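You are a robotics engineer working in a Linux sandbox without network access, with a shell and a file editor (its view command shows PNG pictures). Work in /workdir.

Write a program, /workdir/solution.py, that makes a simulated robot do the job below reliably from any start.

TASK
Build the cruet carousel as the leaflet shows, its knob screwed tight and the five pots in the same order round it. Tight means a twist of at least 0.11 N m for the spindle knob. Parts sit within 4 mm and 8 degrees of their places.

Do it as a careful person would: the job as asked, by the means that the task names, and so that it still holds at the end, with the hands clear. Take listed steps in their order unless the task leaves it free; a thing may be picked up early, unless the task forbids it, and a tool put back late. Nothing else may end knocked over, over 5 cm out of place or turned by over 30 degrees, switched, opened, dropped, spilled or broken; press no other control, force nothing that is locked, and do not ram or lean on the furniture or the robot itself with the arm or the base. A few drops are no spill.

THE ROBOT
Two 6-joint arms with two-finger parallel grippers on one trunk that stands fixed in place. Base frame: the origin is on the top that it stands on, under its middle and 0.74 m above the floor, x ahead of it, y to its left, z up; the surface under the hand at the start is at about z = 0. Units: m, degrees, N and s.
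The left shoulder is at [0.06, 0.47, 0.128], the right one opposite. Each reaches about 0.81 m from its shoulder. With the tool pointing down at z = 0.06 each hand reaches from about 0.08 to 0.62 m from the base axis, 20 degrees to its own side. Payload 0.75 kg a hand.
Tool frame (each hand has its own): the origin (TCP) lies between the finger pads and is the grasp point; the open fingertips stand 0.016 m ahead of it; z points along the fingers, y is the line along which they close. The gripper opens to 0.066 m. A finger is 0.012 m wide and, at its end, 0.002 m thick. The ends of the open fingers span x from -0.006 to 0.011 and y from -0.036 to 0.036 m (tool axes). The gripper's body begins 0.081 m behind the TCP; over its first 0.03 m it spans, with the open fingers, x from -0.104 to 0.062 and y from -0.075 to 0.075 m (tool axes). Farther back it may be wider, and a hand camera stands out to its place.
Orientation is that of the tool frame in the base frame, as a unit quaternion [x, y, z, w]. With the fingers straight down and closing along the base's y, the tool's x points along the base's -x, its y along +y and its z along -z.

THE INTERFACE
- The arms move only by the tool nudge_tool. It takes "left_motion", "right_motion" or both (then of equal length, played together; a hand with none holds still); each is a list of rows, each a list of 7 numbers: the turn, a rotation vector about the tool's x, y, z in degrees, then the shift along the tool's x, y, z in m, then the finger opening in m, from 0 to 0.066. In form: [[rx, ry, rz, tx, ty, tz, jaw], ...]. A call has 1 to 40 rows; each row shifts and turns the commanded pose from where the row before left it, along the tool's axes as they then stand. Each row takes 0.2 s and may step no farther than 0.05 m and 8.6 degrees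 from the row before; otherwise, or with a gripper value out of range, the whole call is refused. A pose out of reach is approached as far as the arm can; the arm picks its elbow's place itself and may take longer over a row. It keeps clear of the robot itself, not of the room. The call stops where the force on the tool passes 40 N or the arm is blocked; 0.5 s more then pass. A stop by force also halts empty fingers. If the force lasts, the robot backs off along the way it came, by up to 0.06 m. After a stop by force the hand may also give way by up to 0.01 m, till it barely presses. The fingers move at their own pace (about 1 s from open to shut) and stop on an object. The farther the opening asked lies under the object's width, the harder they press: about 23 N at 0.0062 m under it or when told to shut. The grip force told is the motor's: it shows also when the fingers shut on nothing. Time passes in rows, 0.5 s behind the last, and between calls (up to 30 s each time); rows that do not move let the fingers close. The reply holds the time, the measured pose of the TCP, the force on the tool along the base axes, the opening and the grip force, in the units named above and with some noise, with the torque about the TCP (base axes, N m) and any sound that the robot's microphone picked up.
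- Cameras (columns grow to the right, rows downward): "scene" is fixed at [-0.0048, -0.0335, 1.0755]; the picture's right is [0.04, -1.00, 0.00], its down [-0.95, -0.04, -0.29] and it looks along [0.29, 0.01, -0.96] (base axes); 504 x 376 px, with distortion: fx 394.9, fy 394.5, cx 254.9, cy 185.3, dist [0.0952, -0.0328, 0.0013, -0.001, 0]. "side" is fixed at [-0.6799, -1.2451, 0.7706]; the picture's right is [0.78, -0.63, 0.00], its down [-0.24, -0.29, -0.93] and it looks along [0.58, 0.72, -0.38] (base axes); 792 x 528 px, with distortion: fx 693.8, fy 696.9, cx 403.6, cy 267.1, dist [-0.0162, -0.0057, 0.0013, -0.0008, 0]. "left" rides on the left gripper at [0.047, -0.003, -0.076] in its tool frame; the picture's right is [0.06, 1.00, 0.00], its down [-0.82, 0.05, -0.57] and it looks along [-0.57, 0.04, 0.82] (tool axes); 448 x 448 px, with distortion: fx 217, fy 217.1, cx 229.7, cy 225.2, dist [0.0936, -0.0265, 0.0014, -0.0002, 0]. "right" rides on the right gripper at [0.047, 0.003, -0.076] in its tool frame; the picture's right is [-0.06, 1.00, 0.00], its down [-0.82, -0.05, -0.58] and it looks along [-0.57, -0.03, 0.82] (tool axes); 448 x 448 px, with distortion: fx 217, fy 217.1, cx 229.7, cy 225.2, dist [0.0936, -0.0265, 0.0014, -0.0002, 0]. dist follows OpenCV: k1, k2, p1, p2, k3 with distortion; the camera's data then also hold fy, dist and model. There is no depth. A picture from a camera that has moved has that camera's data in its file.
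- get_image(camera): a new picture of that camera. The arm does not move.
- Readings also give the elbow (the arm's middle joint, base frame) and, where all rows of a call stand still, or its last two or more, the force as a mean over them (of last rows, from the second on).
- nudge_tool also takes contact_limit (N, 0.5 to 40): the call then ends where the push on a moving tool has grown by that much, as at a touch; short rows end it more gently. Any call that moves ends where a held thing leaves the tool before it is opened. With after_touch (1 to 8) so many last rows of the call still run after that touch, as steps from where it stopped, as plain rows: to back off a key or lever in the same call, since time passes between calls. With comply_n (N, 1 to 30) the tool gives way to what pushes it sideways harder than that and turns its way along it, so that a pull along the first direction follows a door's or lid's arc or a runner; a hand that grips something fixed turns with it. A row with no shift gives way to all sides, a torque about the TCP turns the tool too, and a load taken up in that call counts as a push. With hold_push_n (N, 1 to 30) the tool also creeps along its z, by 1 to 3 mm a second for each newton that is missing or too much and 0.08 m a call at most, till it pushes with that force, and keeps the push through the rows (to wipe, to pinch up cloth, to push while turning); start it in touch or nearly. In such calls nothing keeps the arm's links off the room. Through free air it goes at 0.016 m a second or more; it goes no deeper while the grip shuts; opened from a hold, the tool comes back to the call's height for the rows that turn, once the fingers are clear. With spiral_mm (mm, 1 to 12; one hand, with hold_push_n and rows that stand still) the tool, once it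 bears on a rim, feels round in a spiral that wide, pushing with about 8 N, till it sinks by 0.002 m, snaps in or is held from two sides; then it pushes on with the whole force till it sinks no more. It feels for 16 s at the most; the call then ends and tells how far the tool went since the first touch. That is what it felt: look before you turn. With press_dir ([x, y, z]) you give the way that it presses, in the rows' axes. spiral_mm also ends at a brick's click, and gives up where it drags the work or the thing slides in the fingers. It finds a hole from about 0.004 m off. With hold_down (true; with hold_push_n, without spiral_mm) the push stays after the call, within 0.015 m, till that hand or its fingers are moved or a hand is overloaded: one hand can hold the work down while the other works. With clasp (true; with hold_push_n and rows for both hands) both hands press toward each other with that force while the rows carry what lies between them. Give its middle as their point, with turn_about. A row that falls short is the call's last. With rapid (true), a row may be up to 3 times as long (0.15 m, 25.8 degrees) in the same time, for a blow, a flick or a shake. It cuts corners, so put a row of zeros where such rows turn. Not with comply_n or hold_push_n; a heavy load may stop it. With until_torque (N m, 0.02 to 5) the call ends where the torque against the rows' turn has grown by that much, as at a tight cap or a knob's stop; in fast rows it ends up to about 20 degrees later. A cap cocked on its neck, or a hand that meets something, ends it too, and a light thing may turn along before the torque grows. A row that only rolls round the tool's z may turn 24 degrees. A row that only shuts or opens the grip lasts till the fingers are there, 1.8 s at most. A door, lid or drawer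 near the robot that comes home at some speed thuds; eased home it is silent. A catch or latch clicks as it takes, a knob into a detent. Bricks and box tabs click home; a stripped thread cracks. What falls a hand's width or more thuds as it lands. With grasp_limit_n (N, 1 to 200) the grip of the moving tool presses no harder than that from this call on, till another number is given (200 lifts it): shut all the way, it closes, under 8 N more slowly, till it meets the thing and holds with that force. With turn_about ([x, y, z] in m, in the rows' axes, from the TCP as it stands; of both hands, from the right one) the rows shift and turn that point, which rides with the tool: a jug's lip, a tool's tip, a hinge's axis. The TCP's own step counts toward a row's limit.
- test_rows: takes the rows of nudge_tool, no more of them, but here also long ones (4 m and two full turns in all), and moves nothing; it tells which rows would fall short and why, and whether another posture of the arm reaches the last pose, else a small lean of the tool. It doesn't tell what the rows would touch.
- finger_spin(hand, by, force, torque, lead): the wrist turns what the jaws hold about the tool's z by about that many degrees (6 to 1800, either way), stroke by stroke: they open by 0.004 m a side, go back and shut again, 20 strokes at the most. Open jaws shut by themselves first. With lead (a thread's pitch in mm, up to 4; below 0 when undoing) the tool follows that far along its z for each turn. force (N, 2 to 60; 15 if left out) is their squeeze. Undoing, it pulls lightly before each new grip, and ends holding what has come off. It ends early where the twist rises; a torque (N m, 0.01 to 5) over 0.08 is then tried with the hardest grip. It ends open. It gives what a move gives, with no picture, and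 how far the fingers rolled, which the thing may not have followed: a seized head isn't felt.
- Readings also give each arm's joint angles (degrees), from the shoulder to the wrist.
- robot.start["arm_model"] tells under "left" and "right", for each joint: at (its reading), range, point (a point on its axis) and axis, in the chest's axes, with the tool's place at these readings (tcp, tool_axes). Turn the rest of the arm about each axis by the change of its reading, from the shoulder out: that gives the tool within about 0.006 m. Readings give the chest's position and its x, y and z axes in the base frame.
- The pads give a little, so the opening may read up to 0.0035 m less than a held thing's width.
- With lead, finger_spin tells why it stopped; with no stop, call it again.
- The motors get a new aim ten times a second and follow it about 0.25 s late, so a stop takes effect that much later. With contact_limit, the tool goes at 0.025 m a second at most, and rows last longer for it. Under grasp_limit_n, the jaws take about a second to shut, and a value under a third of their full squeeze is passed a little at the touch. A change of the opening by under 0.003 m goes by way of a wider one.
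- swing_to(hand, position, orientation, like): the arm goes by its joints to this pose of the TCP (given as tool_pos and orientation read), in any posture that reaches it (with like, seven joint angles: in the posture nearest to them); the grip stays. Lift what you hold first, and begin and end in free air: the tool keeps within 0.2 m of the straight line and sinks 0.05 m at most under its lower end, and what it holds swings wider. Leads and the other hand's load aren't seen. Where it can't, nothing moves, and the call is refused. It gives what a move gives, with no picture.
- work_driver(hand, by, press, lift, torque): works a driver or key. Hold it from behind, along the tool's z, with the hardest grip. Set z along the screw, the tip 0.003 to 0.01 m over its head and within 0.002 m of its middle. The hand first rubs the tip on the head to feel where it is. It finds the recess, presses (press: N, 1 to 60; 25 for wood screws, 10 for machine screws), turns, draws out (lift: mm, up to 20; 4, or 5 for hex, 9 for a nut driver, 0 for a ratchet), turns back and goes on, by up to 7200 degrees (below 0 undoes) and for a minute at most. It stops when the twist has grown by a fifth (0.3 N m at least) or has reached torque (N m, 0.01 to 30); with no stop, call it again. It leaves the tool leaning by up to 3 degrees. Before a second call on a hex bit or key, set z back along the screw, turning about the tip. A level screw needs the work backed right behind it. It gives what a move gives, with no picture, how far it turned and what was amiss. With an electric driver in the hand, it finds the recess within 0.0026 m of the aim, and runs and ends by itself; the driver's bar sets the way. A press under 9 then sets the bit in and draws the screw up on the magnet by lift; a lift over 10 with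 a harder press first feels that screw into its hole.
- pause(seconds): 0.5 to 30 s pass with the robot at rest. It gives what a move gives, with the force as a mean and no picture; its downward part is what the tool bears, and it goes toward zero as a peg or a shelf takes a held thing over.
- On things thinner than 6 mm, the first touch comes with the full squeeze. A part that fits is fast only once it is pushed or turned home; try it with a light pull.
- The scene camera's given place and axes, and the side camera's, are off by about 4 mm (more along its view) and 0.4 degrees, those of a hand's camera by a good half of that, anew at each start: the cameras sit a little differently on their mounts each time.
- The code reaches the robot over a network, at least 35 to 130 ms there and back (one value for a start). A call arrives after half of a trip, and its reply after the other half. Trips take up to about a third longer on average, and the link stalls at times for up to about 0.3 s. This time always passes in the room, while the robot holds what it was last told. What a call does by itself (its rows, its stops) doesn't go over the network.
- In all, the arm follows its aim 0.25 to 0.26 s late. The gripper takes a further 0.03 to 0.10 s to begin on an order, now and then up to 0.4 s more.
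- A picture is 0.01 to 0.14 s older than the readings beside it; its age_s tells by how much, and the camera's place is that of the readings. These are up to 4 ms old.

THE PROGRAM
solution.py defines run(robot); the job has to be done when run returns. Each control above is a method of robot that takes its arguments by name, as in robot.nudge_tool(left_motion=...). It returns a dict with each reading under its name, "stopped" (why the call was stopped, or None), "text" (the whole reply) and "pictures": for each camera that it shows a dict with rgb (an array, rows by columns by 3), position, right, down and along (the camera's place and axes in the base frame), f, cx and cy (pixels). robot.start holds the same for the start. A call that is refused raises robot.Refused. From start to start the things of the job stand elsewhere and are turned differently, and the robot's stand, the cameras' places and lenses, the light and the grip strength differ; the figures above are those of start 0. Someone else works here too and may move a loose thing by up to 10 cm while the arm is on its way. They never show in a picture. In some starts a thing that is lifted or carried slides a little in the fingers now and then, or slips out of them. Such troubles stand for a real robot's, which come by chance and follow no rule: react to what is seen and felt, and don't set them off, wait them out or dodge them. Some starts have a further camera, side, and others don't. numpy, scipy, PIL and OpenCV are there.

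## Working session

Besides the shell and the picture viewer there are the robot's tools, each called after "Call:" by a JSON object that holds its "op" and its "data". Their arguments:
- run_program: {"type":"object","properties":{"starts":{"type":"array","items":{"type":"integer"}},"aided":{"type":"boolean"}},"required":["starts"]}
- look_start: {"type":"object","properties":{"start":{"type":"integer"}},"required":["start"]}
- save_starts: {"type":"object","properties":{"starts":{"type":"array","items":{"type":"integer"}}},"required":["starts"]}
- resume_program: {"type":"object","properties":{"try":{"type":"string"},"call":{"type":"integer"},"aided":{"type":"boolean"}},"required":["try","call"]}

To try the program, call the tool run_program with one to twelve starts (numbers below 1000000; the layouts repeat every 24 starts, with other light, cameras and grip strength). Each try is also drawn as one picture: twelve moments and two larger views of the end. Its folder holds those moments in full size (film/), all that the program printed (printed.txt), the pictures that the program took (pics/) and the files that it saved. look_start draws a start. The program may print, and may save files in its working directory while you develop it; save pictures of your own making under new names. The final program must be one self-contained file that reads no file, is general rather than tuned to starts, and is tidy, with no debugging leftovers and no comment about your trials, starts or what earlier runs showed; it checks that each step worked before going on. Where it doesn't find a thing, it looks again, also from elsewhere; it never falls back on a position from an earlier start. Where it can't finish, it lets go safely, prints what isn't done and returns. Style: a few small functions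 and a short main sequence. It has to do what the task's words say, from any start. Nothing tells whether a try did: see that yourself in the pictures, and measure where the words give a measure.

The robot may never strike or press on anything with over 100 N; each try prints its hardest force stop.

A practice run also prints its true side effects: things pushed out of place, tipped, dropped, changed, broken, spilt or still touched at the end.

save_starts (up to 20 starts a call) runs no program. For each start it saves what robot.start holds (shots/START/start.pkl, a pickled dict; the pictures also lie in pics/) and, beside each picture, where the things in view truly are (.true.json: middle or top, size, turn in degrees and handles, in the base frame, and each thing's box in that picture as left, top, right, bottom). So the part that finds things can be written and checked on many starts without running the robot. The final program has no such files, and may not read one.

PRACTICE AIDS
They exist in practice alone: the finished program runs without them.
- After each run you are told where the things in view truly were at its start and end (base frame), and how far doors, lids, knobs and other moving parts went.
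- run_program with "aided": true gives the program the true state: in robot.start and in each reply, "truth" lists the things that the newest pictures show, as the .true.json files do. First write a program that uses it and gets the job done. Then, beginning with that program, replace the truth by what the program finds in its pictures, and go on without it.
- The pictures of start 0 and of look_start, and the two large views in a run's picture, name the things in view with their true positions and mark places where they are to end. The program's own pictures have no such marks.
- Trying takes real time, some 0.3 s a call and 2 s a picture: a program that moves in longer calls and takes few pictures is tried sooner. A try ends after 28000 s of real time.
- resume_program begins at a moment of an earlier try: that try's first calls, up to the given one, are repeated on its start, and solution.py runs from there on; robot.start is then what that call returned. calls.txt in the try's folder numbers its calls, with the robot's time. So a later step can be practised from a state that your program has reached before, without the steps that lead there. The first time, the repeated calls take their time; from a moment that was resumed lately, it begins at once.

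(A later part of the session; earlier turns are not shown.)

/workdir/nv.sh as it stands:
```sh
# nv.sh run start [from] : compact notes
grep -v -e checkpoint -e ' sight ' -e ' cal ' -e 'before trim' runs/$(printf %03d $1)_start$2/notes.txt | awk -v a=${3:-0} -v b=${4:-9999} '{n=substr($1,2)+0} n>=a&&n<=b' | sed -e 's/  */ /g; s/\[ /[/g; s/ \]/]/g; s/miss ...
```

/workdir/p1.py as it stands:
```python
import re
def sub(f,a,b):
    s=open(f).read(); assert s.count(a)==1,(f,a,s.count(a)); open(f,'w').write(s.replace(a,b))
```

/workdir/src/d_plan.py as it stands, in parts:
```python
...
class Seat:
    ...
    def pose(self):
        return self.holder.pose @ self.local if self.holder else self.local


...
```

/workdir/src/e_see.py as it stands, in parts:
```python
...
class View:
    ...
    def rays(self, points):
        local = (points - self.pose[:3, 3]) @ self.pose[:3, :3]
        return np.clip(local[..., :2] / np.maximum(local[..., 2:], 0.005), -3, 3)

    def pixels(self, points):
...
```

```bash
cd /workdir && cat src/e_see.py
```

```text
# ---------------------------------------------------------------- outlines in pictures (sizes in mm)

def lathe(*profile, count=40, x=0, y=0):
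    """Corner points of a convex turned piece; the profile holds pairs of radius and height."""
    a = around(count)
    return np.vstack([np.stack([x + r * np.cos(a), y + r * np.sin(a), z + 0 * a], 1) for r, z in profile]) * MM


def prism(x0, x1, *section):
    return np.array([(x, y, z) for x in (x0, x1) for y, z in section]) * MM


def fork(x, foot, block_top, top):
    """A post with two prongs, as three convex pieces."""
    return [prism(x - 2.7, x + 2.7, (-7.3, foot), (7.3, foot), (7.3, block_top), (-7.3, block_top))] + [
        prism(x - 2.7, x + 2.7, (3.9 * s, block_top), (7.3 * s, block_top), (7.3 * s, top), (5.6 * s, top),
              (3.9 * s, top - 4.5)) for s in (-1, 1)]


@dataclass(eq=False)
class Layer:
    """Convex pieces whose joint outline shows as a fall (sign 1) or a rise (sign -1) of a cue toward the outside."""
    pieces: list
    cue: str
    sign: int = 1
    step: float = 2.5

    def contour(self, view, pose):
        """Points on the outline and its tangents there, in the thing's frame."""
        points, tangents, owners, hulls = [], [], [], []
        for k, piece in enumerate(self.pieces):
            flat = (view.rays(apply(pose, piece)) * view.picture['f']).astype(np.float32)
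            ring = cv2.convexHull(flat, returnPoints=False).ravel()
            hulls.append(flat[ring])
            sides = np.roll(piece[ring], -1, 0) - piece[ring]
            run = np.r_[0, np.cumsum(norm(np.roll(flat[ring], -1, 0) - flat[ring], axis=1))]
            at = np.interp(np.arange(self.step / 2, run[-1], self.step), run, np.arange(len(run)))
            i = np.minimum(at.astype(int), len(ring) - 1)
            points.append(piece[ring][i] + sides[i] * (at - i)[:, None])
            tangents.append(sides[i])
            owners.append(np.full(len(i), k))
        points, tangents, owners = map(np.concatenate, (points, tangents, owners))
        outside = view.rays(apply(pose, points)) * view.picture['f'] + 1.5 * view.normals(pose, points, tangents)
        keep = np.ones(len(points), bool)
        for k, hull in enumerate(hulls):
            near = np.flatnonzero(np.all((outside > hull.min(0)) & (outside < hull.max(0)), 1) & (owners != k))
            sides, offsets = np.roll(hull, -1, 0) - hull, outside[near, None] - hull
            keep[near[np.all(sides[:, 0] * offsets[..., 1] >= sides[:, 1] * offsets[..., 0], 1)]] = False
        return points[keep], tangents[keep]


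class Turned:
    """A turned part, given by the corners (radius, height, whether it shows as a rim) of its profile from the foot up."""
    cue, sign = 'any', 1

    def __init__(self, *corners):
        corners = np.array(corners, float)
        self.profile, self.rims = corners[:, :2] * MM, corners[corners[:, 2] > 0, :2] * MM
        closed = np.vstack([(-9, corners[0, 1]), corners[:, :2], (-9, corners[-1, 1])])
        section = cv2.fillPoly(np.zeros((560, 160), np.uint8), [np.round((closed + (0, 20)) * 4).astype(np.int32)], 1)
        self.section = cv2.erode(section, np.ones((5, 5)))

    def contour(self, view, pose):
        """Points on the visible rims and flanks and their tangents, in the part's frame."""
        eye = (inv(pose) @ view.pose)[:3, 3]
        step = 2 * norm(eye) / view.picture['f']
        lines = [np.array([r + 0 * a, a, z + 0 * a, 0 * a, 1 + 0 * a, 0 * a])
                 for r, z in self.rims for a in [around(max(6, int(2 * np.pi * r / step)))]]
        for (r, z), (dr, dz) in zip(self.profile, np.diff(self.profile, axis=0)):
            offset, span = r * dz + dr * (eye[Z] - z), dz * norm(eye[:2])
            if dz > 0 and abs(offset) < span:
                count = int(np.hypot(dr, dz) * norm(eye[:2]) / norm(eye) / step)
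                t = (np.arange(count) + 0.5) / max(count, 1)
                for a in np.arctan2(eye[Y], eye[X]) + np.arccos(offset / span) * np.array([-1, 1]):
                    lines.append(np.array([r + t * dr, a + 0 * t, z + t * dz, dr + 0 * t, 0 * t, dz + 0 * t]))
        r, a, z, dr, da, dz = np.hstack(lines)
        points = np.stack([r * np.cos(a), r * np.sin(a), z], 1)
        tangents = np.stack([dr * np.cos(a) - r * da * np.sin(a), dr * np.sin(a) + r * da * np.cos(a), dz], 1)
        toward = (eye - points) / norm(eye - points, axis=1, keepdims=True)
        x, y, z = np.moveaxis(points + np.geomspace(1, 90, 24)[:, None, None] * MM * toward, -1, 0) / MM
        hidden = sample(self.section, np.stack([np.hypot(x, y), z + 20], -1) * 4, order=0).any(0)
        return points[~hidden], tangents[~hidden]


CRUET_SHAPE = Turned((22.7, 0.5, 1), (22.9, 51, 1), (12, 68, 0), (12, 76, 0), (13.5, 76, 0), (13.4, 84, 1), (10, 86, 0))
SHAKER_SHAPE = Turned((22.7, 0.5, 1), (22.9, 49.5, 1), (19.6, 55, 1), (19.3, 61.5, 1), (12, 63.5, 0), (0, 64, 0))
SHAPES = {
    'vinegar': CRUET_SHAPE, 'soy': CRUET_SHAPE, 'salt': SHAKER_SHAPE, 'pepper': SHAKER_SHAPE,
    'chilli': Turned((22.7, 0.5, 1), (23, 46, 1), (20, 46, 1), (20, 4, 0)),
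    'lid': Turned((19, 0, 0), (19, 5, 0), (23.5, 5, 1), (23.4, 8, 1), (5, 13, 0), (5, 18, 0), (7.3, 20, 0), (7.3, 26, 1)),
    'knob': Turned((10.7, 0, 1), (10.7, 14, 0), (14.8, 15, 1), (14.8, 26, 1), (12.6, 28, 1)),
    'roller': Turned((2.4, -14.8, 1), (2.4, -6, 0), (11.2, -5.8, 1), (12, -4.5, 0),
                     (12, 4.5, 0), (11.2, 5.8, 1), (2.4, 6, 0), (2.4, 14.8, 1)),
}
RING_PLACES = RING_RADIUS * np.c_[np.cos(around(5)), np.sin(around(5))]
FORKS = Layer([apply(rot(Z, a), piece) for a in around(6) for x in (64.3, 84.4) for piece in fork(x, 17.6, 29.2, 39.15)],
              'brass', step=2)
DISC = Layer([lathe((100, 0), (100, 15.3), (97.7, 17.6), count=120)], 'green', step=4)
SPINDLE = Layer([lathe((5.85, 17.6), (5.85, 92), count=16), lathe((2.8, 92), (2.8, 102), count=16)], 'any', step=3)
PLATE = Layer([lathe((110, 0), (110, 6), count=120)], 'wood', step=4)
RINGS = Layer([lathe((27.7, 12), x=x, y=y) for x, y in RING_PLACES], 'light', step=3)
RING_HOLES = Layer([lathe((25.2, 12), x=x, y=y) for x, y in RING_PLACES], 'light', -1, step=3)
PLATTER = [PLATE, RINGS, RING_HOLES]
FINGER_HULL = np.array([(x, y, z) for z, thick, xs in [(17, 3, (1, 11)), (0, 10, (-7, 13)), (-20, 18, (-18, 16)),
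                                                       (-45, 24, (-29, 27))] for x in xs for y in (-1, thick)]) * MM


def camera_pose(picture):
    pose = shift(*picture['position'])
    pose[:3, :3] = Rotation.from_matrix(np.c_[picture['right'], picture['down'], picture['along']]).as_matrix()
    return pose


class View:
    """A picture with the camera's pose and a mask of the pixels that nothing known hides."""

    def __init__(self, picture, pose):
        self.picture, self.pose = picture, pose
        self.rgb = cv2.GaussianBlur(picture['rgb'].astype(np.float32), (0, 0), 0.6)
        self.free = np.pad(np.ones(np.subtract(self.rgb.shape[:2], 2), np.uint8), 1)

    def copy(self):
        twin = copy(self)
        twin.free = self.free.copy()
        return twin

    def rays(self, points):
        local = (points - self.pose[:3, 3]) @ self.pose[:3, :3]
        return np.clip(local[..., :2] / np.maximum(local[..., 2:], 0.005), -3, 3)

    def pixels(self, points):
        x, y = np.moveaxis(self.rays(points), -1, 0)
        p = self.picture
        k1, k2, p1, p2, k3 = p.get('dist', np.zeros(5))
        r2 = np.minimum(x * x + y * y, 2.2)
        scale = 1 + r2 * (k1 + r2 * (k2 + r2 * k3))
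        return np.stack([p['f'] * (x * scale + 2 * p1 * x * y + p2 * (r2 + 2 * x * x)) + p['cx'],
                         p.get('fy', p['f']) * (y * scale + p1 * (r2 + 2 * y * y) + 2 * p2 * x * y) + p['cy']], -1)

    def normals(self, pose, points, tangents):
        along = self.pixels(apply(pose, points + 1e-3 * tangents)) - self.pixels(apply(pose, points))
        return along[:, ::-1] * (1, -1) / (norm(along, axis=1, keepdims=True) + 1e-12)

    def hide(self, points, margin=2):
        """Masks the pixels of a convex body."""
        hull = cv2.convexHull(np.round(self.pixels(points)).astype(np.int32))
        cv2.fillConvexPoly(self.free, hull, 0)
        cv2.polylines(self.free, [hull], True, 0, 2 * margin + 1)

    def hide_solids(self, solids, margin=1):
        for solid in solids:
            self.hide(corners(solid), margin)

    def hide_balls(self, centres, radii):
        depths = (centres - self.pose[:3, 3]) @ self.pose[:3, Z]
        for pixel, size in zip(self.pixels(centres)[depths > 0.1], (radii / depths)[depths > 0.1]):
            cv2.circle(self.free, tuple(pixel.astype(int).tolist()), int(size * self.picture['f']) + 3, 0, -1)

    def shows(self, pixels):
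        return sample(self.free, pixels, order=0, mode='constant') > 0

    def share_of(self, thing):
        """How much of a small part's outline is in view and near enough to be made out."""
        points, _ = SHAPES[thing.kind].contour(self, thing.pose)
        return self.shows(self.pixels(apply(thing.pose, points))).mean() * (norm(thing.middle - self.pose[:3, 3]) < 0.45)

    def disproves(self, thing):
        """Whether the part's place is in plain view from close above and shows nothing like it."""
        sight = self.pose[:3, 3] - thing.middle
        return (norm(sight) < 0.3 and sight[Z] > 0.8 * norm(sight) and self.share_of(thing) > 0.9
                and search(self, SHAPES[thing.kind], thing.pose[None], 0.008)[0] < 0.25)

    @cached_property
    def cues(self):
        r, g, b = np.moveaxis(self.rgb, -1, 0)
        total = r + g + b + 30
        return {'any': np.log(self.rgb + 20), 'brass': 3 * (r - b) / total, 'green': 8 * (g - r) / total,
                'teal': np.minimum(4 * (g - r) / total, 0.2) - np.log(g + 20) / 2,
                'light': np.log(g + 20), 'blue': np.log(b + 20), 'wood': 5 * (r - 2 * g + b) / total}

    @cached_property
    def grain(self):
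        """For each pixel the doubled direction of its edge as a complex number, up to 1 in size for a clear edge."""
        smooth = cv2.GaussianBlur(self.cues['any'], (0, 0), 0.6)
        slope = np.gradient(smooth, axis=1) + 1j * np.gradient(smooth, axis=0)
        return np.complex64(np.sum(slope ** 2, -1) / (np.sum(np.abs(slope) ** 2, -1) + GRAIN ** 2))


GRAIN = 0.035


def sample(image, pixels, order=1, mode='nearest'):
    return map_coordinates(image, [pixels[..., 1], pixels[..., 0]], order=order, mode=mode)


def outline(view, layer, pose):
    """The visible points of the layer's outline in the thing's frame, their pixels and the normals there."""
    points, tangents = layer.contour(view, pose)
    pixels, normals = view.pixels(apply(pose, points)), view.normals(pose, points, tangents)
    keep = view.shows(pixels - 2 * normals) & view.shows(pixels + 2 * normals)
    return points[keep], pixels[keep], normals[keep]


def edges(view, layer, pose, reach):
    """For each outline point the strongest edge within reach pixels along its normal."""
    points, pixels, normals = outline(view, layer, pose)
    span = np.arange(-reach - 1.5, reach + 1.51, 0.5)
    probes = pixels[:, None] + span[:, None] * normals[:, None]
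    cue = view.cues[layer.cue if reach > 2 or layer.cue == 'light' else 'any']
    slopes = np.array([gaussian_filter1d(sample(plane, probes), 1.5, axis=1, order=1)
                       for plane in np.moveaxis(np.atleast_3d(cue), -1, 0)])
    strength = (norm(slopes, axis=0) if cue.ndim == 3 else -layer.sign * slopes[0]) * view.shows(probes)
    i = np.argmax((strength * np.exp(-0.35 * (span / reach) ** 2))[:, 3:-3], 1) + 3
    a, b, c = (strength[np.arange(len(i)), i + d] for d in (-1, 0, 1))
    offsets = span[i] + 0.5 * np.clip(0.5 * (a - c) / np.minimum(a - 2 * b + c, -1e-9), -1, 1)
    return points, pixels + normals * offsets[:, None], normals, np.clip((b - 0.01) / 0.06, 0, 1)


@dataclass
class Fit:
    pose: np.ndarray
    support: float          # the share of the visible outline that lies on an edge
    count: int              # how many outline points were visible
    information: np.ndarray

    @property
    def good(self):
        return self.support > 0.5 and self.count > 40


def fit(view, layers, prior, doubt, reaches, start=None, axes=np.eye(3)):
    """Moves the layers' outline onto the picture's edges; doubt is that of the prior's turn and shift along the axes."""
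    frame = np.kron(np.eye(2), axes)
    stiffness = frame @ np.diag(np.asarray(doubt) ** -2.0) @ frame.T
    pose, trials = prior if start is None else start, np.vstack([np.zeros(6), 1e-5 * np.eye(6)])
    for reach in reaches:
        points, found, normals, weights = map(np.concatenate, zip(*(edges(view, layer, pose, reach) for layer in layers)))
        for _ in range(4):
            misses = np.sum((view.pixels(apply(moved(pose, trials), points)) - found) * normals, -1)
            slope, miss = (misses[1:] - misses[0]) / 1e-5, misses[0]
            scale = max(0.6, reach / 4)
            weighted = slope * weights / (1 + (miss / scale) ** 2) / (2 * scale) ** 2
            information = weighted @ slope.T
            pose = moved(pose, -np.linalg.solve(information + stiffness,
                                                weighted @ miss + stiffness @ difference(pose, prior)))
    support = np.sum((np.abs(miss) < 1) & (weights > 0.15)) / max(len(miss), 1)
    return Fit(pose, support, len(miss), information)


def best_fit(view, layers, prior, doubt, reaches, starts):
    """The fit from the first start, unless another does clearly better."""
    fits = [fit(view, layers, prior, doubt, reaches, start) for start in starts]
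    return max(fits, key=lambda found: found.support + 0.04 * (found is fits[0]))


def search(view, shape, poses, reach, axes=np.eye(3)[:2]):
    """Shifts each pose along the two axes by up to reach. Gives the one whose outline runs best with the picture's edges."""
    stride = 1.5 * norm((poses[0] - view.pose)[:3, 3]) / view.picture['f']
    span = np.arange(-int(reach / stride), int(reach / stride) + 1) * stride
    shifts = np.array([pair for pair in product(span, span) if np.hypot(*pair) <= reach])
    best = -1, poses[0]
    for pose in poses:
        points, tangents = shape.contour(view, pose)
        pixels = view.pixels(apply(pose, points) + np.vstack([np.zeros(3), axes * MM])[:, None])
        pixels = pixels[0] + np.tensordot(shifts / MM, pixels[1:] - pixels[0], 1)
        u, v = np.moveaxis(np.clip(pixels + 0.5, 0, np.subtract(view.free.shape[::-1], 1)).astype(int), -1, 0)
        shown = view.free[v, u]
        agreement = (view.grain[v, u] * shown @ (view.normals(pose, points, tangents) @ (1, -1j)) ** 2).real
        score = agreement / np.maximum(shown.sum(1), 0.85 * len(points))
        best = max(best, (score.max(), shift(*shifts[np.argmax(score)] @ axes) @ pose), key=lambda pair: pair[0])
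    return best


def agreement(view, shape, pose):
    return search(view, shape, pose[None], 0)[0]


def best_of(view, poses, cue, inside, outside):
    """Of the poses, the one at which the cue is highest on the inside points and lowest on the outside points."""
    means = []
    for points in (inside, outside):
        pixels = view.pixels(apply(poses, points))
        shown = view.shows(pixels)
        means.append((np.sum(sample(cue, pixels) * shown, 1), shown.sum(1)))
    (high, n), (low, m) = means
    score = (high / np.maximum(n, 1) - low / np.maximum(m, 1)) * np.sqrt(np.minimum(n / len(inside), m / len(outside)))
    return poses[np.argmax(score)], score.max()


def grid_about(pose, half, step):
    span = np.arange(-half, half + step / 2, step)
    return shift(*np.reshape(np.meshgrid(span, span), (2, -1))) @ pose


def fit_base(view, guess, tilt=0.5 * DEG, height=2 * MM, half=0.012):
    """The base near the guess; its turn is the one nearest to the guess's."""
    unturned, doubt = ([tilt, tilt, turn, 0.05, 0.05, height] for turn in (1e-3, 1))
    pose, _ = best_of(view, grid_about(guess, half, 0.004), view.cues['green'], lathe((92, 17.6)), lathe((108, 4)))
    pose = fit(view, [DISC], guess, unturned, (12, 8, 5), pose).pose
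    posts = np.vstack([lathe((r, z), count=6) for r in (64.3, 84.4) for z in (24, 30)])
    on, off = (apply(rot(Z, np.array(turns) * DEG), posts).reshape(-1, 3) for turns in ((-3.5, 0, 3.5), (-10, 10)))
    shiny = cv2.GaussianBlur(view.cues['brass'] + view.cues['light'] / 2, (0, 0), 2)
    turned, _ = best_of(view, pose @ rot(Z, np.arange(-30, 30) * DEG), shiny, on, off)
    pose = best_fit(view, [DISC, FORKS], guess, doubt, (8, 6, 4, 3), [pose, turned]).pose
    return fit(view, [DISC, FORKS, SPINDLE], guess, doubt, (3, 2, 2), pose)


def fit_platter(view, guess, tilt=0.5 * DEG, height=2 * MM, half=0.012):
    """The platter near the guess; its turn is the one nearest to the guess's."""
    unturned, doubt = ([tilt, tilt, turn, 0.05, 0.05, height] for turn in (1e-3, 1))
    pose, _ = best_of(view, grid_about(guess, half, 0.004), view.cues['wood'], lathe((106, 6)), lathe((116, 0)))
    pose = fit(view, [PLATE], guess, unturned, (10, 6), pose).pose
    on, off = (np.vstack([lathe((r, 12), count=24, x=x, y=y) for x, y in RING_PLACES]) for r in (26.5, 20))
    blurred = cv2.GaussianBlur(view.cues['light'], (0, 0), 2)
    turned, _ = best_of(view, pose @ rot(Z, np.arange(-36, 36) * DEG), blurred, on, off)
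    return best_fit(view, PLATTER, guess, doubt, (8, 6, 4, 3, 2, 2), [guess, pose, turned])


FITTERS = {'base': fit_base, 'platter': fit_platter}


# ---------------------------------------------------------------- the hands' cameras

def camera_of(side, read, camera, errors):
    """Where a hand's camera truly is, given the readings and the place that they tell for it."""
    mounted = inv(tool_at(SHOULDER[side], read)) @ camera
    return tool_at(SHOULDER[side] + errors[14:], true_joints(read, errors)) @ moved(mounted, errors[8:14])


def look(arm):
    """A new picture of the hand's camera, with the fingers masked."""
    picture = arm.robot.get_image(camera=arm.side)['pictures'][arm.side]
    view = View(picture, camera_of(arm.side, arm.read, camera_pose(picture), arm.errors))
    opening, margin = (arm.width + 8 * MM, 0) if arm.held else (arm.width, 2)
    for side in (1, -1):
        view.hide(apply(arm.tool, (FINGER_HULL + (0, opening / 2, 0)) * (1, side, 1)), margin)
    return view


def calibrate(arm, base, sightings):
    """Takes on the errors of the arm's readings that explain these sightings of the level base; False if none do."""
    def misses(x):
        pose = base.pose @ rot(Z, x[-1])
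        seen = [weight @ difference(camera_of(arm.side, read, camera, x[:-1]) @ relative, pose)
                for read, camera, relative, weight in sightings]
        return np.concatenate(seen + [x / np.r_[ERROR_DOUBT, 1.5 * DEG]])

    solution = least_squares(misses, np.r_[arm.errors, 0], x_scale=0.01)
    note('cal', np.abs(solution.fun[:-len(solution.x)]).max(), np.abs(solution.fun[-len(solution.x):]).max(), solution.x[:11] / DEG, solution.x[11:17] / DEG * 1000 * DEG)
    if np.abs(solution.fun).max() < 4:
        arm.errors, arm.sightings = solution.x[:-1], sightings
    return arm.sightings is sightings
```

```bash
cd /workdir && mkdir -p old/src_0435 && cp src/*.py old/src_0435/ && sh nv.sh 25 43 | grep -v -e sweep -e refit | head -60; cat wa.py ev.py t39.py
```

```text
#8 survey [0.74 0.67] [('leaflet', array([527.76, 42.19]), -3), ('base', array([355.92, 51.08]), 20), ('platter', array([362.92, -226.67]), 0), ('roller tray', array([324
#54 choice roller right 4.646 0.024 0.06754 True
#56 pick change [0.11 0.01 -3.12][-0.25 0.48 -0.28]
#58 pick error [0.1 -0.06 -0.03][0.81 0.85 1.44]
#59 width 0.0227
#61 held roller 0.5278 [0.08 -5.59 -1.65][-3.48 0.13 1.1]
#64 hover error [-0.33 -0.05 -0.25][0.02 0.17 -2.11]
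#65 put error [0.1 0.24 0.08][1.08 0.35 0.11]
#69 seated roller 0.5712 [-2.62 -3.06 -0.86][1.15 -0.39 -0.03] 4.124
#71 choice roller right 5.265 0.024 20.03 True
#73 pick change [-0.01 -0.01 1.39][-1.66 -0.42 0.03]
#75 pick error [-0.1 -0.03 0.17][0.35 -1.31 2.83]
#76 width 0.0228
#78 held roller 0.4986 [-0.07 -2.09 0.18][0.71 1.11 0.28]
#80 hover error [-0.24 0.53 -0.06][-0.18 0.09 0.05]
#81 put error [1.39 -1.04 0.05][1.78 5.27 13.49]
#82 put again [1.47 -0.82 -0.14][0.95 4.07 4.15]
#84 held roller 0.251 [0.29 -1.92 -0.69][4.21 -0.72 1.21]
#85 hover error [0.05 -0.02 0.04][-0.18 0.03 1.09]
#86 put error [1.14 -0.73 0.04][0.28 4.2 7.03]
#87 put again [1.33 -0.86 0.11][0.62 4.61 6.55]
#89 held roller 0.2709 [-0.18 3.01 0.39][1.55 0.09 -1.28]
#92 hover error [0.05 -0.08 -0.06][0.42 -0.18 0.48]
#93 put error [1.11 -0.62 0.07][0.28 3.13 9.17]
#94 put again [1.68 -0.54 -0.14][0.18 4.81 7.39]
#94 TROUBLE the roller does not go down into its place
#98 held roller 0.25 [-0. 0. 0.][0. 0. 0.]
#99 hover error [0.1 0.01 0.16][0.34 0.79 0.18]
#100 put error [0.21 0.23 0.23][-0.31 1.22 1.03]
#105 choice roller left 6.417 0.024 0.08747 True
#107 TROUBLE the roller is not where it was
#109 choice roller left 4.368 0.024 0.07995 True
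#111 pick change [0.01 0.06 -1.44][-0.76 0.29 0.1]
#113 pick error [0.03 -0.13 0.1][0.26 1.83 1.22]
#114 width 0.0227
#116 held roller 0.6176 [-0.01 1.09 -0.23][1.34 -1.07 -0.12]
#118 hover error [0.03 0.3 -0.05][-0.66 -0.28 -5.96]
#119 put error [-0.3 -0.38 0.11][-0.1 -0.94 0.11]
#123 seated roller 0.4854 [1.08 -3.12 -0.56][-0.05 0.04 -0.] 3.35
#125 choice roller left 7.088 0.011 0.07067 False
#127 pick change [-0.01 0.01 -1.62][-0.45 0.26 0.]
#129 pick error [-0.13 -0.38 -0.48][0.81 0.08 0.76]
#130 width 0.0109
#132 held roller 0.3802 [0.11 -0. -0.32][0.26 1.51 2.14]
#133 hover error [-0.02 -0.09 -0.03][-0.09 0.17 -1.18]
#134 put error [-0.42 -0.42 0.31][1.16 -0.6 -0.4]
#138 choice roller left 4.583 0.024 0.6596 True
#140 pick change [0.5 0.4 -7.7][-1.13 -0.41 0.1]
#142 pick error [-0.12 0.03 0.07][-0.69 -0.31 -0.7]
#143 width 0.0226
#145 held roller 0.3055 [0.14 -5. -3.05][0.03 0.5 -0.35]
#146 hover error [-0.09 0.19 -0.][0.32 -0.54 -2.66]
#147 put error [-0.27 -0.17 -0.26][-0.41 -0.38 3.59]
#148 put again [0.14 0.03 0.04][-0.54 0.35 -2.32]
#152 seated roller 0.3963 [-3.37 0.54 2.31][-0.06 0.01 -0.05] 4.12
#155 choice roller right 7.461 0.024 14 True
#157 pick change [1.45 5.21 -3.65][0.11 1.1 -0.63]
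#159 pick error [0.15 0.16 0.04][-0.66 -1.2 4.31]
#161 width 0.0227
#163 held roller 0.4156 [-0.23 -5.43 0.35][-2.65 0.66 2.65]
from dv import *
import mock
S['note']=lambda *a:None
def world_at(run,st,n):
    L=log(run,st); e=[e for e in L if e['n']==n][0]
    ck=sorted(glob.glob('runs/%03d_start%s/ckpt_*.pkl'%(run,st)),key=lambda f:abs(int(f.split('ckpt_')[1].split('_')[0])-n))[0]
    c=pickle.load(open(ck,'rb'))
    w=World.__new__(World); w.robot=None; w.chance=np.random.default_rng(0); w.corner=c['corner']; w.arms=[]
    w.things=[Thing(k,p,Seat(None,p) if f else None) for k,p,f in e['things']]
    for side,state in zip(SHOULDER,c['arms']):
        a=Arm.__new__(Arm); a.robot,a.side=None,side; vars(a).update(state); s=e['arms'][side]
        a.read,a.errors,a.width,a.in_hand,a.aim=s['read'],s['errors'],s['width'],s['in_hand'],s['aim']; a.held=None
        if s['held']: a.held=min(w.all(s['held']),key=lambda t:norm(t.pose[:3,3]-a.tool[:3,3])); a.jaw=0
        w.arms.append(a)
    return w
def nearest(w,arm,q,opening=None):
    c,r=robot_balls(arm.shoulder,q[None],arm.width if opening is None else opening,arm.load)
    out=[]
    names=['table','far','left']+['stand%d'%i for i in range(len(w.stand))]+[t.kind for t in w.things if all(t is not a.held for a in w.arms) for s in t.solids]
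    for nm,s in zip(names,w.solids()):
        d=distance(s,c[0])-r; out.append((round(d.min()/MM,1),nm,int(d.argmin())))
    return sorted(out)[:3],round((c[0,:,Z]-r).min()/MM)
"""usage: ev.py size zoom run:start:n,n.. ...  : pictures with what the world believed before (cyan) and afterwards (magenta)"""
from dv import *
size,half=int(sys.argv[1]),int(sys.argv[2]); ims=[]
for spec in sys.argv[3:]:
  run,st,ns=spec.split(':'); L=log(int(run),st); ns=list(map(int,ns.split(',')))
  for i,e in enumerate(L):
    if e['n'] in ns and e['name']=='get_image':
        side=e['kw']['camera']; nxt=L[min(i+1,len(L)-1)]
        if side=='scene': pic=e['r']['pictures']['scene']; v=View(pic,camera_pose(pic))
        else: v,a=view_of(e)
        def items(e,col):
            es=list(e['things']); out=[]
            if side!='scene' and e['arms'][side]['held']:
                k=e['arms'][side]['held']; es.append((k,a.tool@e['arms'][side]['in_hand'],0))
            for k,p,f in es:
                if k=='leaflet': out.append(([Layer([sheet(0)],'any')],p,col))
                elif k!='platter tray' and (p[:3,3]-v.pose[:3,3])@v.pose[:3,Z]>0.03: out.append(([SHAPES[k]] if k in SHAPES else {'base':[DISC,FORKS],'platter':PLATTER,'roller tray':[TRAY_RIM,CRADLE_POSTS]}[k],p,col))
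            return out
        v.free[1:-1,1:-1]=1
        im=draw(v,items(e,(255,255,0))+items(nxt,(255,0,255)),(252,188) if side=='scene' else (226,224 if half>=224 else 190),252 if side=='scene' else half,size,False); cv2.putText(im,st+':'+str(e['n']),(2,14),0,0.5,(0,255,255)); ims.append(im)
cv2.imwrite('v/c.png',grid(ims,min(len(ims),1600//size)))
from wa import *
ims=[]
for spec in sys.argv[2:]:
  run,st,ns=spec.split(':'); L=log(int(run),st)
  for n in map(int,ns.split(',')):
    w=world_at(int(run),st,n); e=[e for e in L if e['n']==n][0]; v,a=view_of(e); kind=sys.argv[1]
    v.hide_solids([s for t in w.all(*PAINTS) if t.fitted for s in t.solids]); hide_fixtures(w,v)
    floor=floor_at(w,TABLE); col=tint(v,floor); paint=PAINTS[kind]; cue=np.maximum(col@np.float32(paint.weights),paint.least); it=[]
    for t in w.loose(kind):
        if v.share_of(t)>0.3:
            sc,p=match(v,kind,np.r_[t.middle[:2],floor_at(w,t.middle)],0.014,t.pose); print(n,'known',t.middle/MM,'share %.2f score %.2f'%(v.share_of(t),sc),stands_out(v,paint,col,cue,p,0.4),stands_out(v,paint,col,cue,p,-2)); it.append(([SHAPES[kind]],p,(255,255,0)))
    for pl in spots(w,v,paint,cue,floor):
        sc,p=match(v,kind,pl,0.012 if kind=='roller' else 0.03); print(n,'spot',pl/MM,'%.2f'%sc,stands_out(v,paint,col,cue,p,0.4)); it.append(([SHAPES[kind]],p,(255,0,255)))
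    ims.append(draw(v,it,(224,224),224,500))
cv2.imwrite('v/c.png',grid(ims,min(3,len(ims))))
```

```bash
cd /workdir && sh nv.sh 25 43 163 | grep -e TROUBLE -e choice | head -24; echo; sh nv.sh 25 46 | grep -e TROUBLE -e choice | head -16
```

```text
#172 choice roller left 8.506 0.024 7.502 True
#174 TROUBLE the roller is not where it was
#176 choice roller left 6.844 0.024 0.09532 True
#194 choice roller left 6.848 0.024 0.08715 True
#196 TROUBLE the roller is not where it was
#200 choice roller left 6.788 0.024 0.1043 True
#202 TROUBLE the roller is not where it was
#206 choice roller left 6.705 0.024 0.07834 True
#208 TROUBLE the roller is not where it was
#212 choice roller left 5.607 0.024 0.1083 True
#214 TROUBLE the roller is not where it was
#218 choice roller left 5.936 0.024 0.09906 True
#220 TROUBLE the roller is not where it was
#224 choice roller left 6.834 0.024 0.1031 True
#226 TROUBLE the roller is not where it was
#230 choice roller left 5.806 0.024 0.09831 True
#232 TROUBLE the roller is not where it was
#236 choice roller left 5.884 0.024 0.09278 True
#238 TROUBLE the roller is not where it was
#242 choice roller left 5.715 0.024 0.106 True
#244 TROUBLE the roller is not where it was
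#248 choice roller left 6.516 0.024 0.1246 True
#250 TROUBLE the roller is not where it was
#254 TROUBLE the roller is not where it was

#82 choice roller right 5.053 0.024 9.98 True
#85 choice roller right 4.043 0.024 0.02315 True
#89 TROUBLE the right arm was stopped: out of reach
#92 choice roller right 3.149 0.024 0.1252 True
#108 choice roller left 10.6 0.024 10.09 True
#110 TROUBLE the roller is not where it was
#112 choice roller left 5.745 0.024 0.03395 True
#129 choice roller left 6.078 0.024 0.06874 True
#144 choice roller left 8.237 0.024 0.1759 True
#162 TROUBLE the roller is not where it was
#167 choice roller right 4.994 0.024 0.01932 True
#171 TROUBLE the right arm was stopped: out of reach
#174 TROUBLE the roller is not where it was
#178 choice roller right 7.467 0.024 9.932 True
#257 choice roller left 8.015 0.024 10.06 True
#259 TROUBLE the roller is not where it was
```

```bash
cd /workdir && python t39.py roller 25:43:107,174,196 25:46:110,162,259
```

```text
107 known [420.25 337.59  16.86] share 1.00 score 0.40 False True
107 known [338.63 222.7   17.03] share 1.00 score 0.43 True True
107 spot [432.   342.     4.97] 0.32 False
107 spot [348.   228.     4.97] 0.42 True
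107 spot [552. 273.   0.] 0.19 True
107 spot [525. 261.   0.] 0.14 True
107 spot [294. 189.   0.] 0.09 False
107 spot [480.   249.     4.97] 0.11 True
174 known [437.94 113.46  12.  ] share 0.75 score 0.20 False True
174 known [418.03 335.37  17.04] share 1.00 score 0.50 True True
174 spot [429.   342.     4.96] 0.40 True
174 spot [552. 270.   0.] 0.25 False
174 spot [525. 261.   0.] 0.20 True
174 spot [279. 189.   0.] 0.15 False
174 spot [480.   258.     4.96] 0.16 False
174 spot [450. 102.   0.] 0.25 False
196 spot [552. 273.   0.] 0.20 True
196 spot [525. 261.   0.] 0.19 True
196 spot [273. 189.   0.] 0.10 False
196 spot [480.   249.     4.94] 0.11 True
110 spot [ 315. -138.    0.] 0.10 False
110 spot [249.   -9.   17.6] 0.35 False
110 spot [411. 102.   0.] 0.14 False
162 known [679.08 522.4   12.07] share 1.00 score 0.12 False True
259 spot [ 327. -141.    0.] 0.22 False
259 spot [408. 102.   0.] 0.15 False
```

View /workdir/v/c.png

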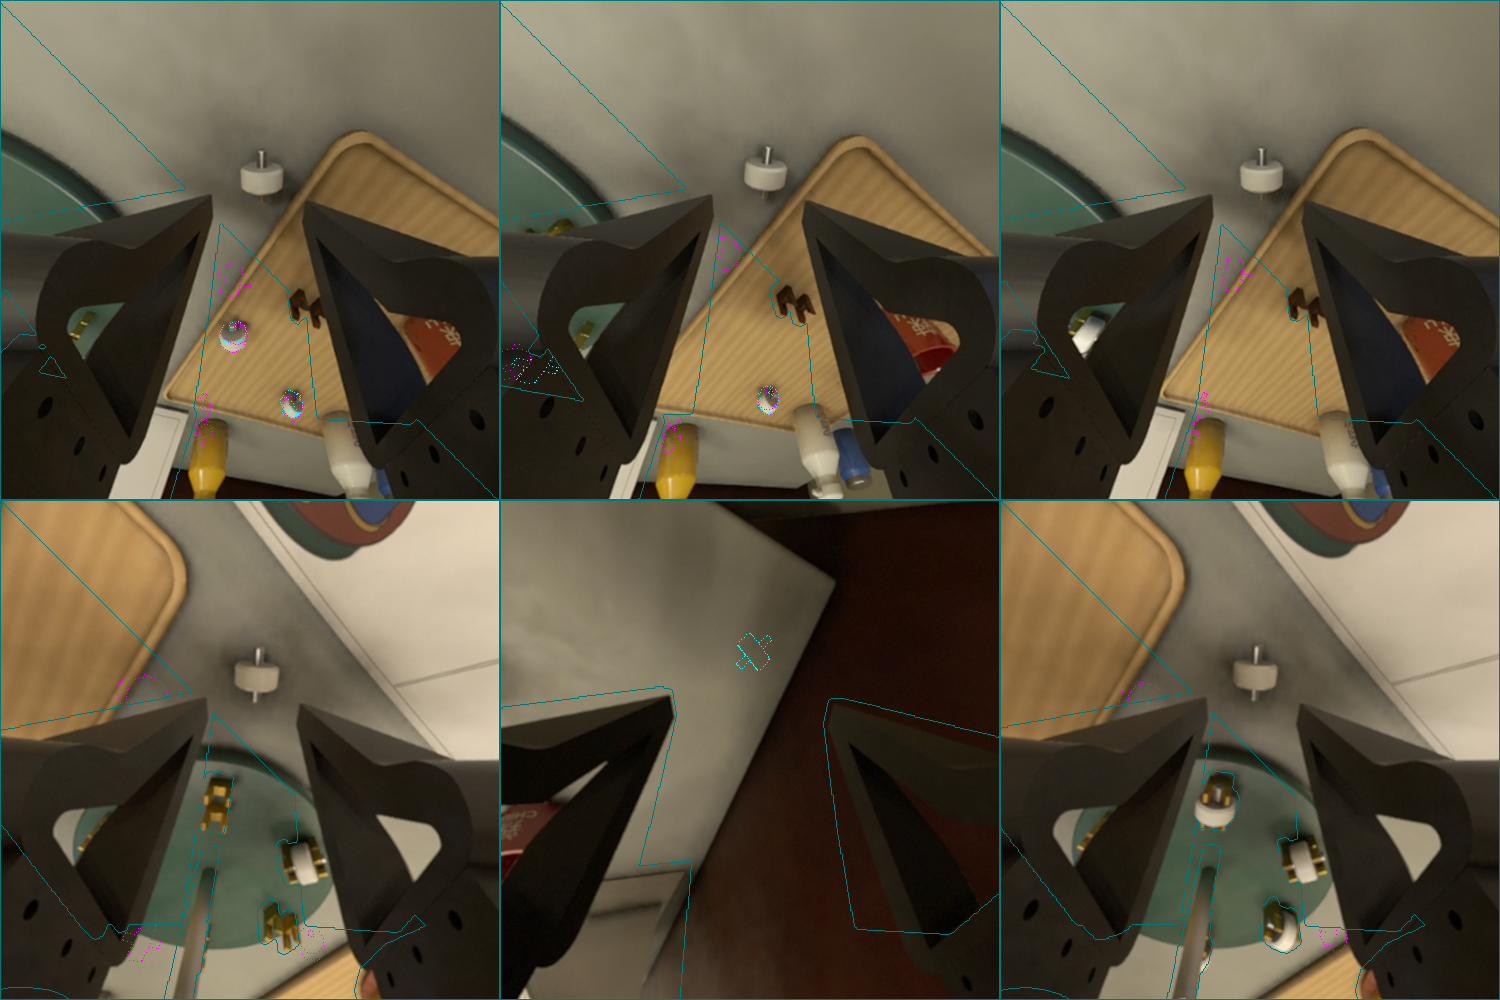

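```bash
cd /workdir && python - <<'E'
from p1 import sub
sub('src/e_see.py','''    def pixels(self, points):
        x, y = np.moveaxis(self.rays(points), -1, 0)
        p = self.picture
''','''    def pixels(self, points):
        return self.through_lens(self.rays(points))

    def through_lens(self, rays):
        (x, y), p = np.moveaxis(rays, -1, 0), self.picture
''')
sub('src/e_see.py','''        """Masks the pixels of a convex body."""
        hull = cv2.convexHull(np.round(self.pixels(points)).astype(np.int32))
        cv2.fillConvexPoly(self.free, hull, 0)
        cv2.polylines(self.free, [hull], True, 0, 2 * margin + 1)
''','''        """Masks the pixels of a convex body, cut off behind and beside the camera."""
        local = (points - self.pose[:3, 3]) @ self.pose[:3, :3]
        ahead, behind = local[local[:, Z] > 0.01], local[local[:, Z] <= 0.01, None]
        cuts = ahead + (behind - ahead) * ((ahead[:, 2:] - 0.01) / (ahead - behind)[..., 2:])
        local = np.vstack([ahead, cuts.reshape(-1, 3)])
        if len(local):
            area, flat = cv2.intersectConvexConvex(cv2.convexHull(np.float32(1000 * local[:, :2] / local[:, 2:])), FIELD)
            if area > 0:
                hull = cv2.convexHull(np.round(self.through_lens(flat / 1000)).astype(np.int32))
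                cv2.fillConvexPoly(self.free, hull, 0)
                cv2.polylines(self.free, [hull], True, 0, 2 * margin + 1)
''')
sub('src/e_see.py','''GRAIN = 0.035
''','''GRAIN = 0.035
FIELD = 1100 * np.float32([(1, 1), (-1, 1), (-1, -1), (1, -1)])     # no camera sees farther aside, in mm at 1 m
''')
E
sh build.sh m5.py; cat dv.py | head -40; python t39.py roller 25:43:107,174,196 25:46:110,162,259; sh nv.sh 25 46 80 92;  sh nv.sh 25 46 160 180; sed -n '87,90p;169,172p' runs/025_start46/calls.txt | cut -c1-300
```

```text
import mock,pickle,numpy as np,cv2,glob,sys,time
from zoom import zoom,grid
S=mock.load(); globals().update(S)
np.set_printoptions(precision=2,suppress=True,linewidth=220)
def log(run,start='*'):
    f=open(glob.glob('runs/%03d_start%s/log.*'%(run,start))[0],'rb')
    if f.name.endswith('pkl'): return pickle.load(f)
    L=[]
    try:
        while 1: L.append(pickle.load(f))
    except Exception: return L
class FakeArm:
    def __init__(s,e,errors=None):
        s.side=e['kw']['camera']; a=e['arms'][s.side]; s.read=a['read']; s.errors=a['errors'] if errors is None else errors; s.width=a['width']; s.in_hand=a['in_hand']; s.kind=s.held=a['held']
        s.errors=np.r_[s.errors,0,0,0][:17]; s.shoulder=SHOULDER[s.side]+s.errors[14:]
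        s.robot=s; s.e=e; s.q=true_joints(s.read,s.errors); s.tool=tool_at(s.shoulder,s.q)
    def get_image(s,camera): return s.e['r']
def view_of(e,errors=None): a=FakeArm(e,errors); return look(a),a
def tr(e,kind=None):
    t=e['r'].get('truth') or []; t=t['things'] if isinstance(t,dict) else t
    return [(mock.NAMES[x['name']],mock.true_pose(S,x)) for x in t if x['name'] in mock.NAMES and kind in (None,mock.NAMES[x['name']])]
def draw(view,items,c=(224,150),half=224,size=500,mask=True):
    rgb=view.picture['rgb'].copy()
    im,M=zoom(rgb,c[0],c[1],half,size)
    if mask:
        for k in cv2.findContours(1-view.free,cv2.RETR_LIST,cv2.CHAIN_APPROX_NONE)[0]: cv2.polylines(im,[np.round(k[:,0]@M[:,:2].T+M[:,2]).astype(np.int32)],True,(120,120,0),1)
    for layers,pose,col in items:
        for l in layers:
            for u in outline(view,l,pose)[1]@M[:,:2].T+M[:,2]:
                if 0<=u[0]<size-1 and 0<=u[1]<size-1: im[int(u[1]+.5),int(u[0]+.5)]=col
    return im
107 known [205.85 177.65  11.51] share 1.00 score 0.52 True True
107 known [420.25 337.59  16.86] share 1.00 score 0.40 False True
107 known [338.63 222.7   17.03] share 1.00 score 0.43 True True
107 spot [432.   342.     4.97] 0.32 False
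107 spot [348.   228.     4.97] 0.42 True
107 spot [552. 273.   0.] 0.19 True
107 spot [525. 261.   0.] 0.14 True
107 spot [294. 189.   0.] 0.09 False
107 spot [207. 174.   0.] 0.48 True
174 known [437.94 113.46  12.  ] share 0.75 score 0.20 False True
174 known [206.78 177.19  11.77] share 1.00 score 0.58 True True
174 known [418.03 335.37  17.04] share 1.00 score 0.50 True True
174 spot [429.   342.     4.96] 0.40 True
174 spot [558. 273.   0.] 0.28 False
174 spot [525. 261.   0.] 0.18 True
174 spot [261. 186.   0.] 0.17 False
174 spot [204. 177.   0.] 0.54 True
174 spot [480.   258.     4.96] 0.16 False
196 known [205.89 177.62  11.41] share 1.00 score 0.58 True True
196 spot [552. 273.   0.] 0.24 True
196 spot [525. 261.   0.] 0.19 True
196 spot [273. 186.   0.] 0.09 False
196 spot [207. 177.   0.] 0.55 True
196 spot [150. 288.   0.] 0.35 False
196 spot [480.   249.     4.94] 0.08 True
110 known [461.8   56.02  11.59] share 1.00 score 0.64 True True
110 spot [ 315. -138.    0.] 0.10 False
110 spot [465.  57.   0.] 0.54 True
110 spot [ 459.   -189.      4.97] 0.23 True
110 spot [438.  30.   0.] 0.18 False
162 known [679.08 522.4   12.07] share 1.00 score 0.12 False True
259 known [462.09  55.84  11.48] share 1.00 score 0.61 True True
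259 spot [ 327. -141.    0.] 0.22 False
259 spot [465.  54.   0.] 0.58 True
259 spot [ 459.   -186.      4.91] 0.26 True
259 spot [441.  18.   0.] 0.16 False
#82 choice roller right 5.053 0.024 9.98 True
#85 choice roller right 4.043 0.024 0.02315 True
#87 pick change [-0.02 -0.01 -4.16][-0.33 -0.16 -0.38]
#89 TROUBLE the right arm was stopped: out of reach
#92 refit base 0.8417 518 [-0.14 -0.08 -1.27][-1.02 -1.97 -0.31]
#92 choice roller right 3.149 0.024 0.1252 True
#160 refit base 0.6765 371 [-0.35 0.28 0.12][-0.77 0.6 0.75]
#160 seated roller 0.4943 [1.41 2.39 -1.39][0.21 0.12 -0.19] 3.101
#162 TROUBLE the roller is not where it was
#167 choice roller right 4.994 0.024 0.01932 True
#169 pick change [0.01 0.01 -6.37][-0.37 0.49 -0.4]
#171 TROUBLE the right arm was stopped: out of reach
#174 refit platter 0.5971 417 [0.4 -0.31 -0.76][-1.33 -1.99 -3.38]
#174 TROUBLE the roller is not where it was
#178 choice roller right 7.467 0.024 9.932 True
#180 pick change [-0.01 -0. 7.7][0.62 1.2 -0.56]
87 195.0 s get_image
88 199.2 s nudge_tool
89 200.0 s nudge_tool
90 203.8 s swing_to
169 462.2 s get_image
170 466.3 s nudge_tool
171 467.2 s nudge_tool
172 469.8 s swing_to
```

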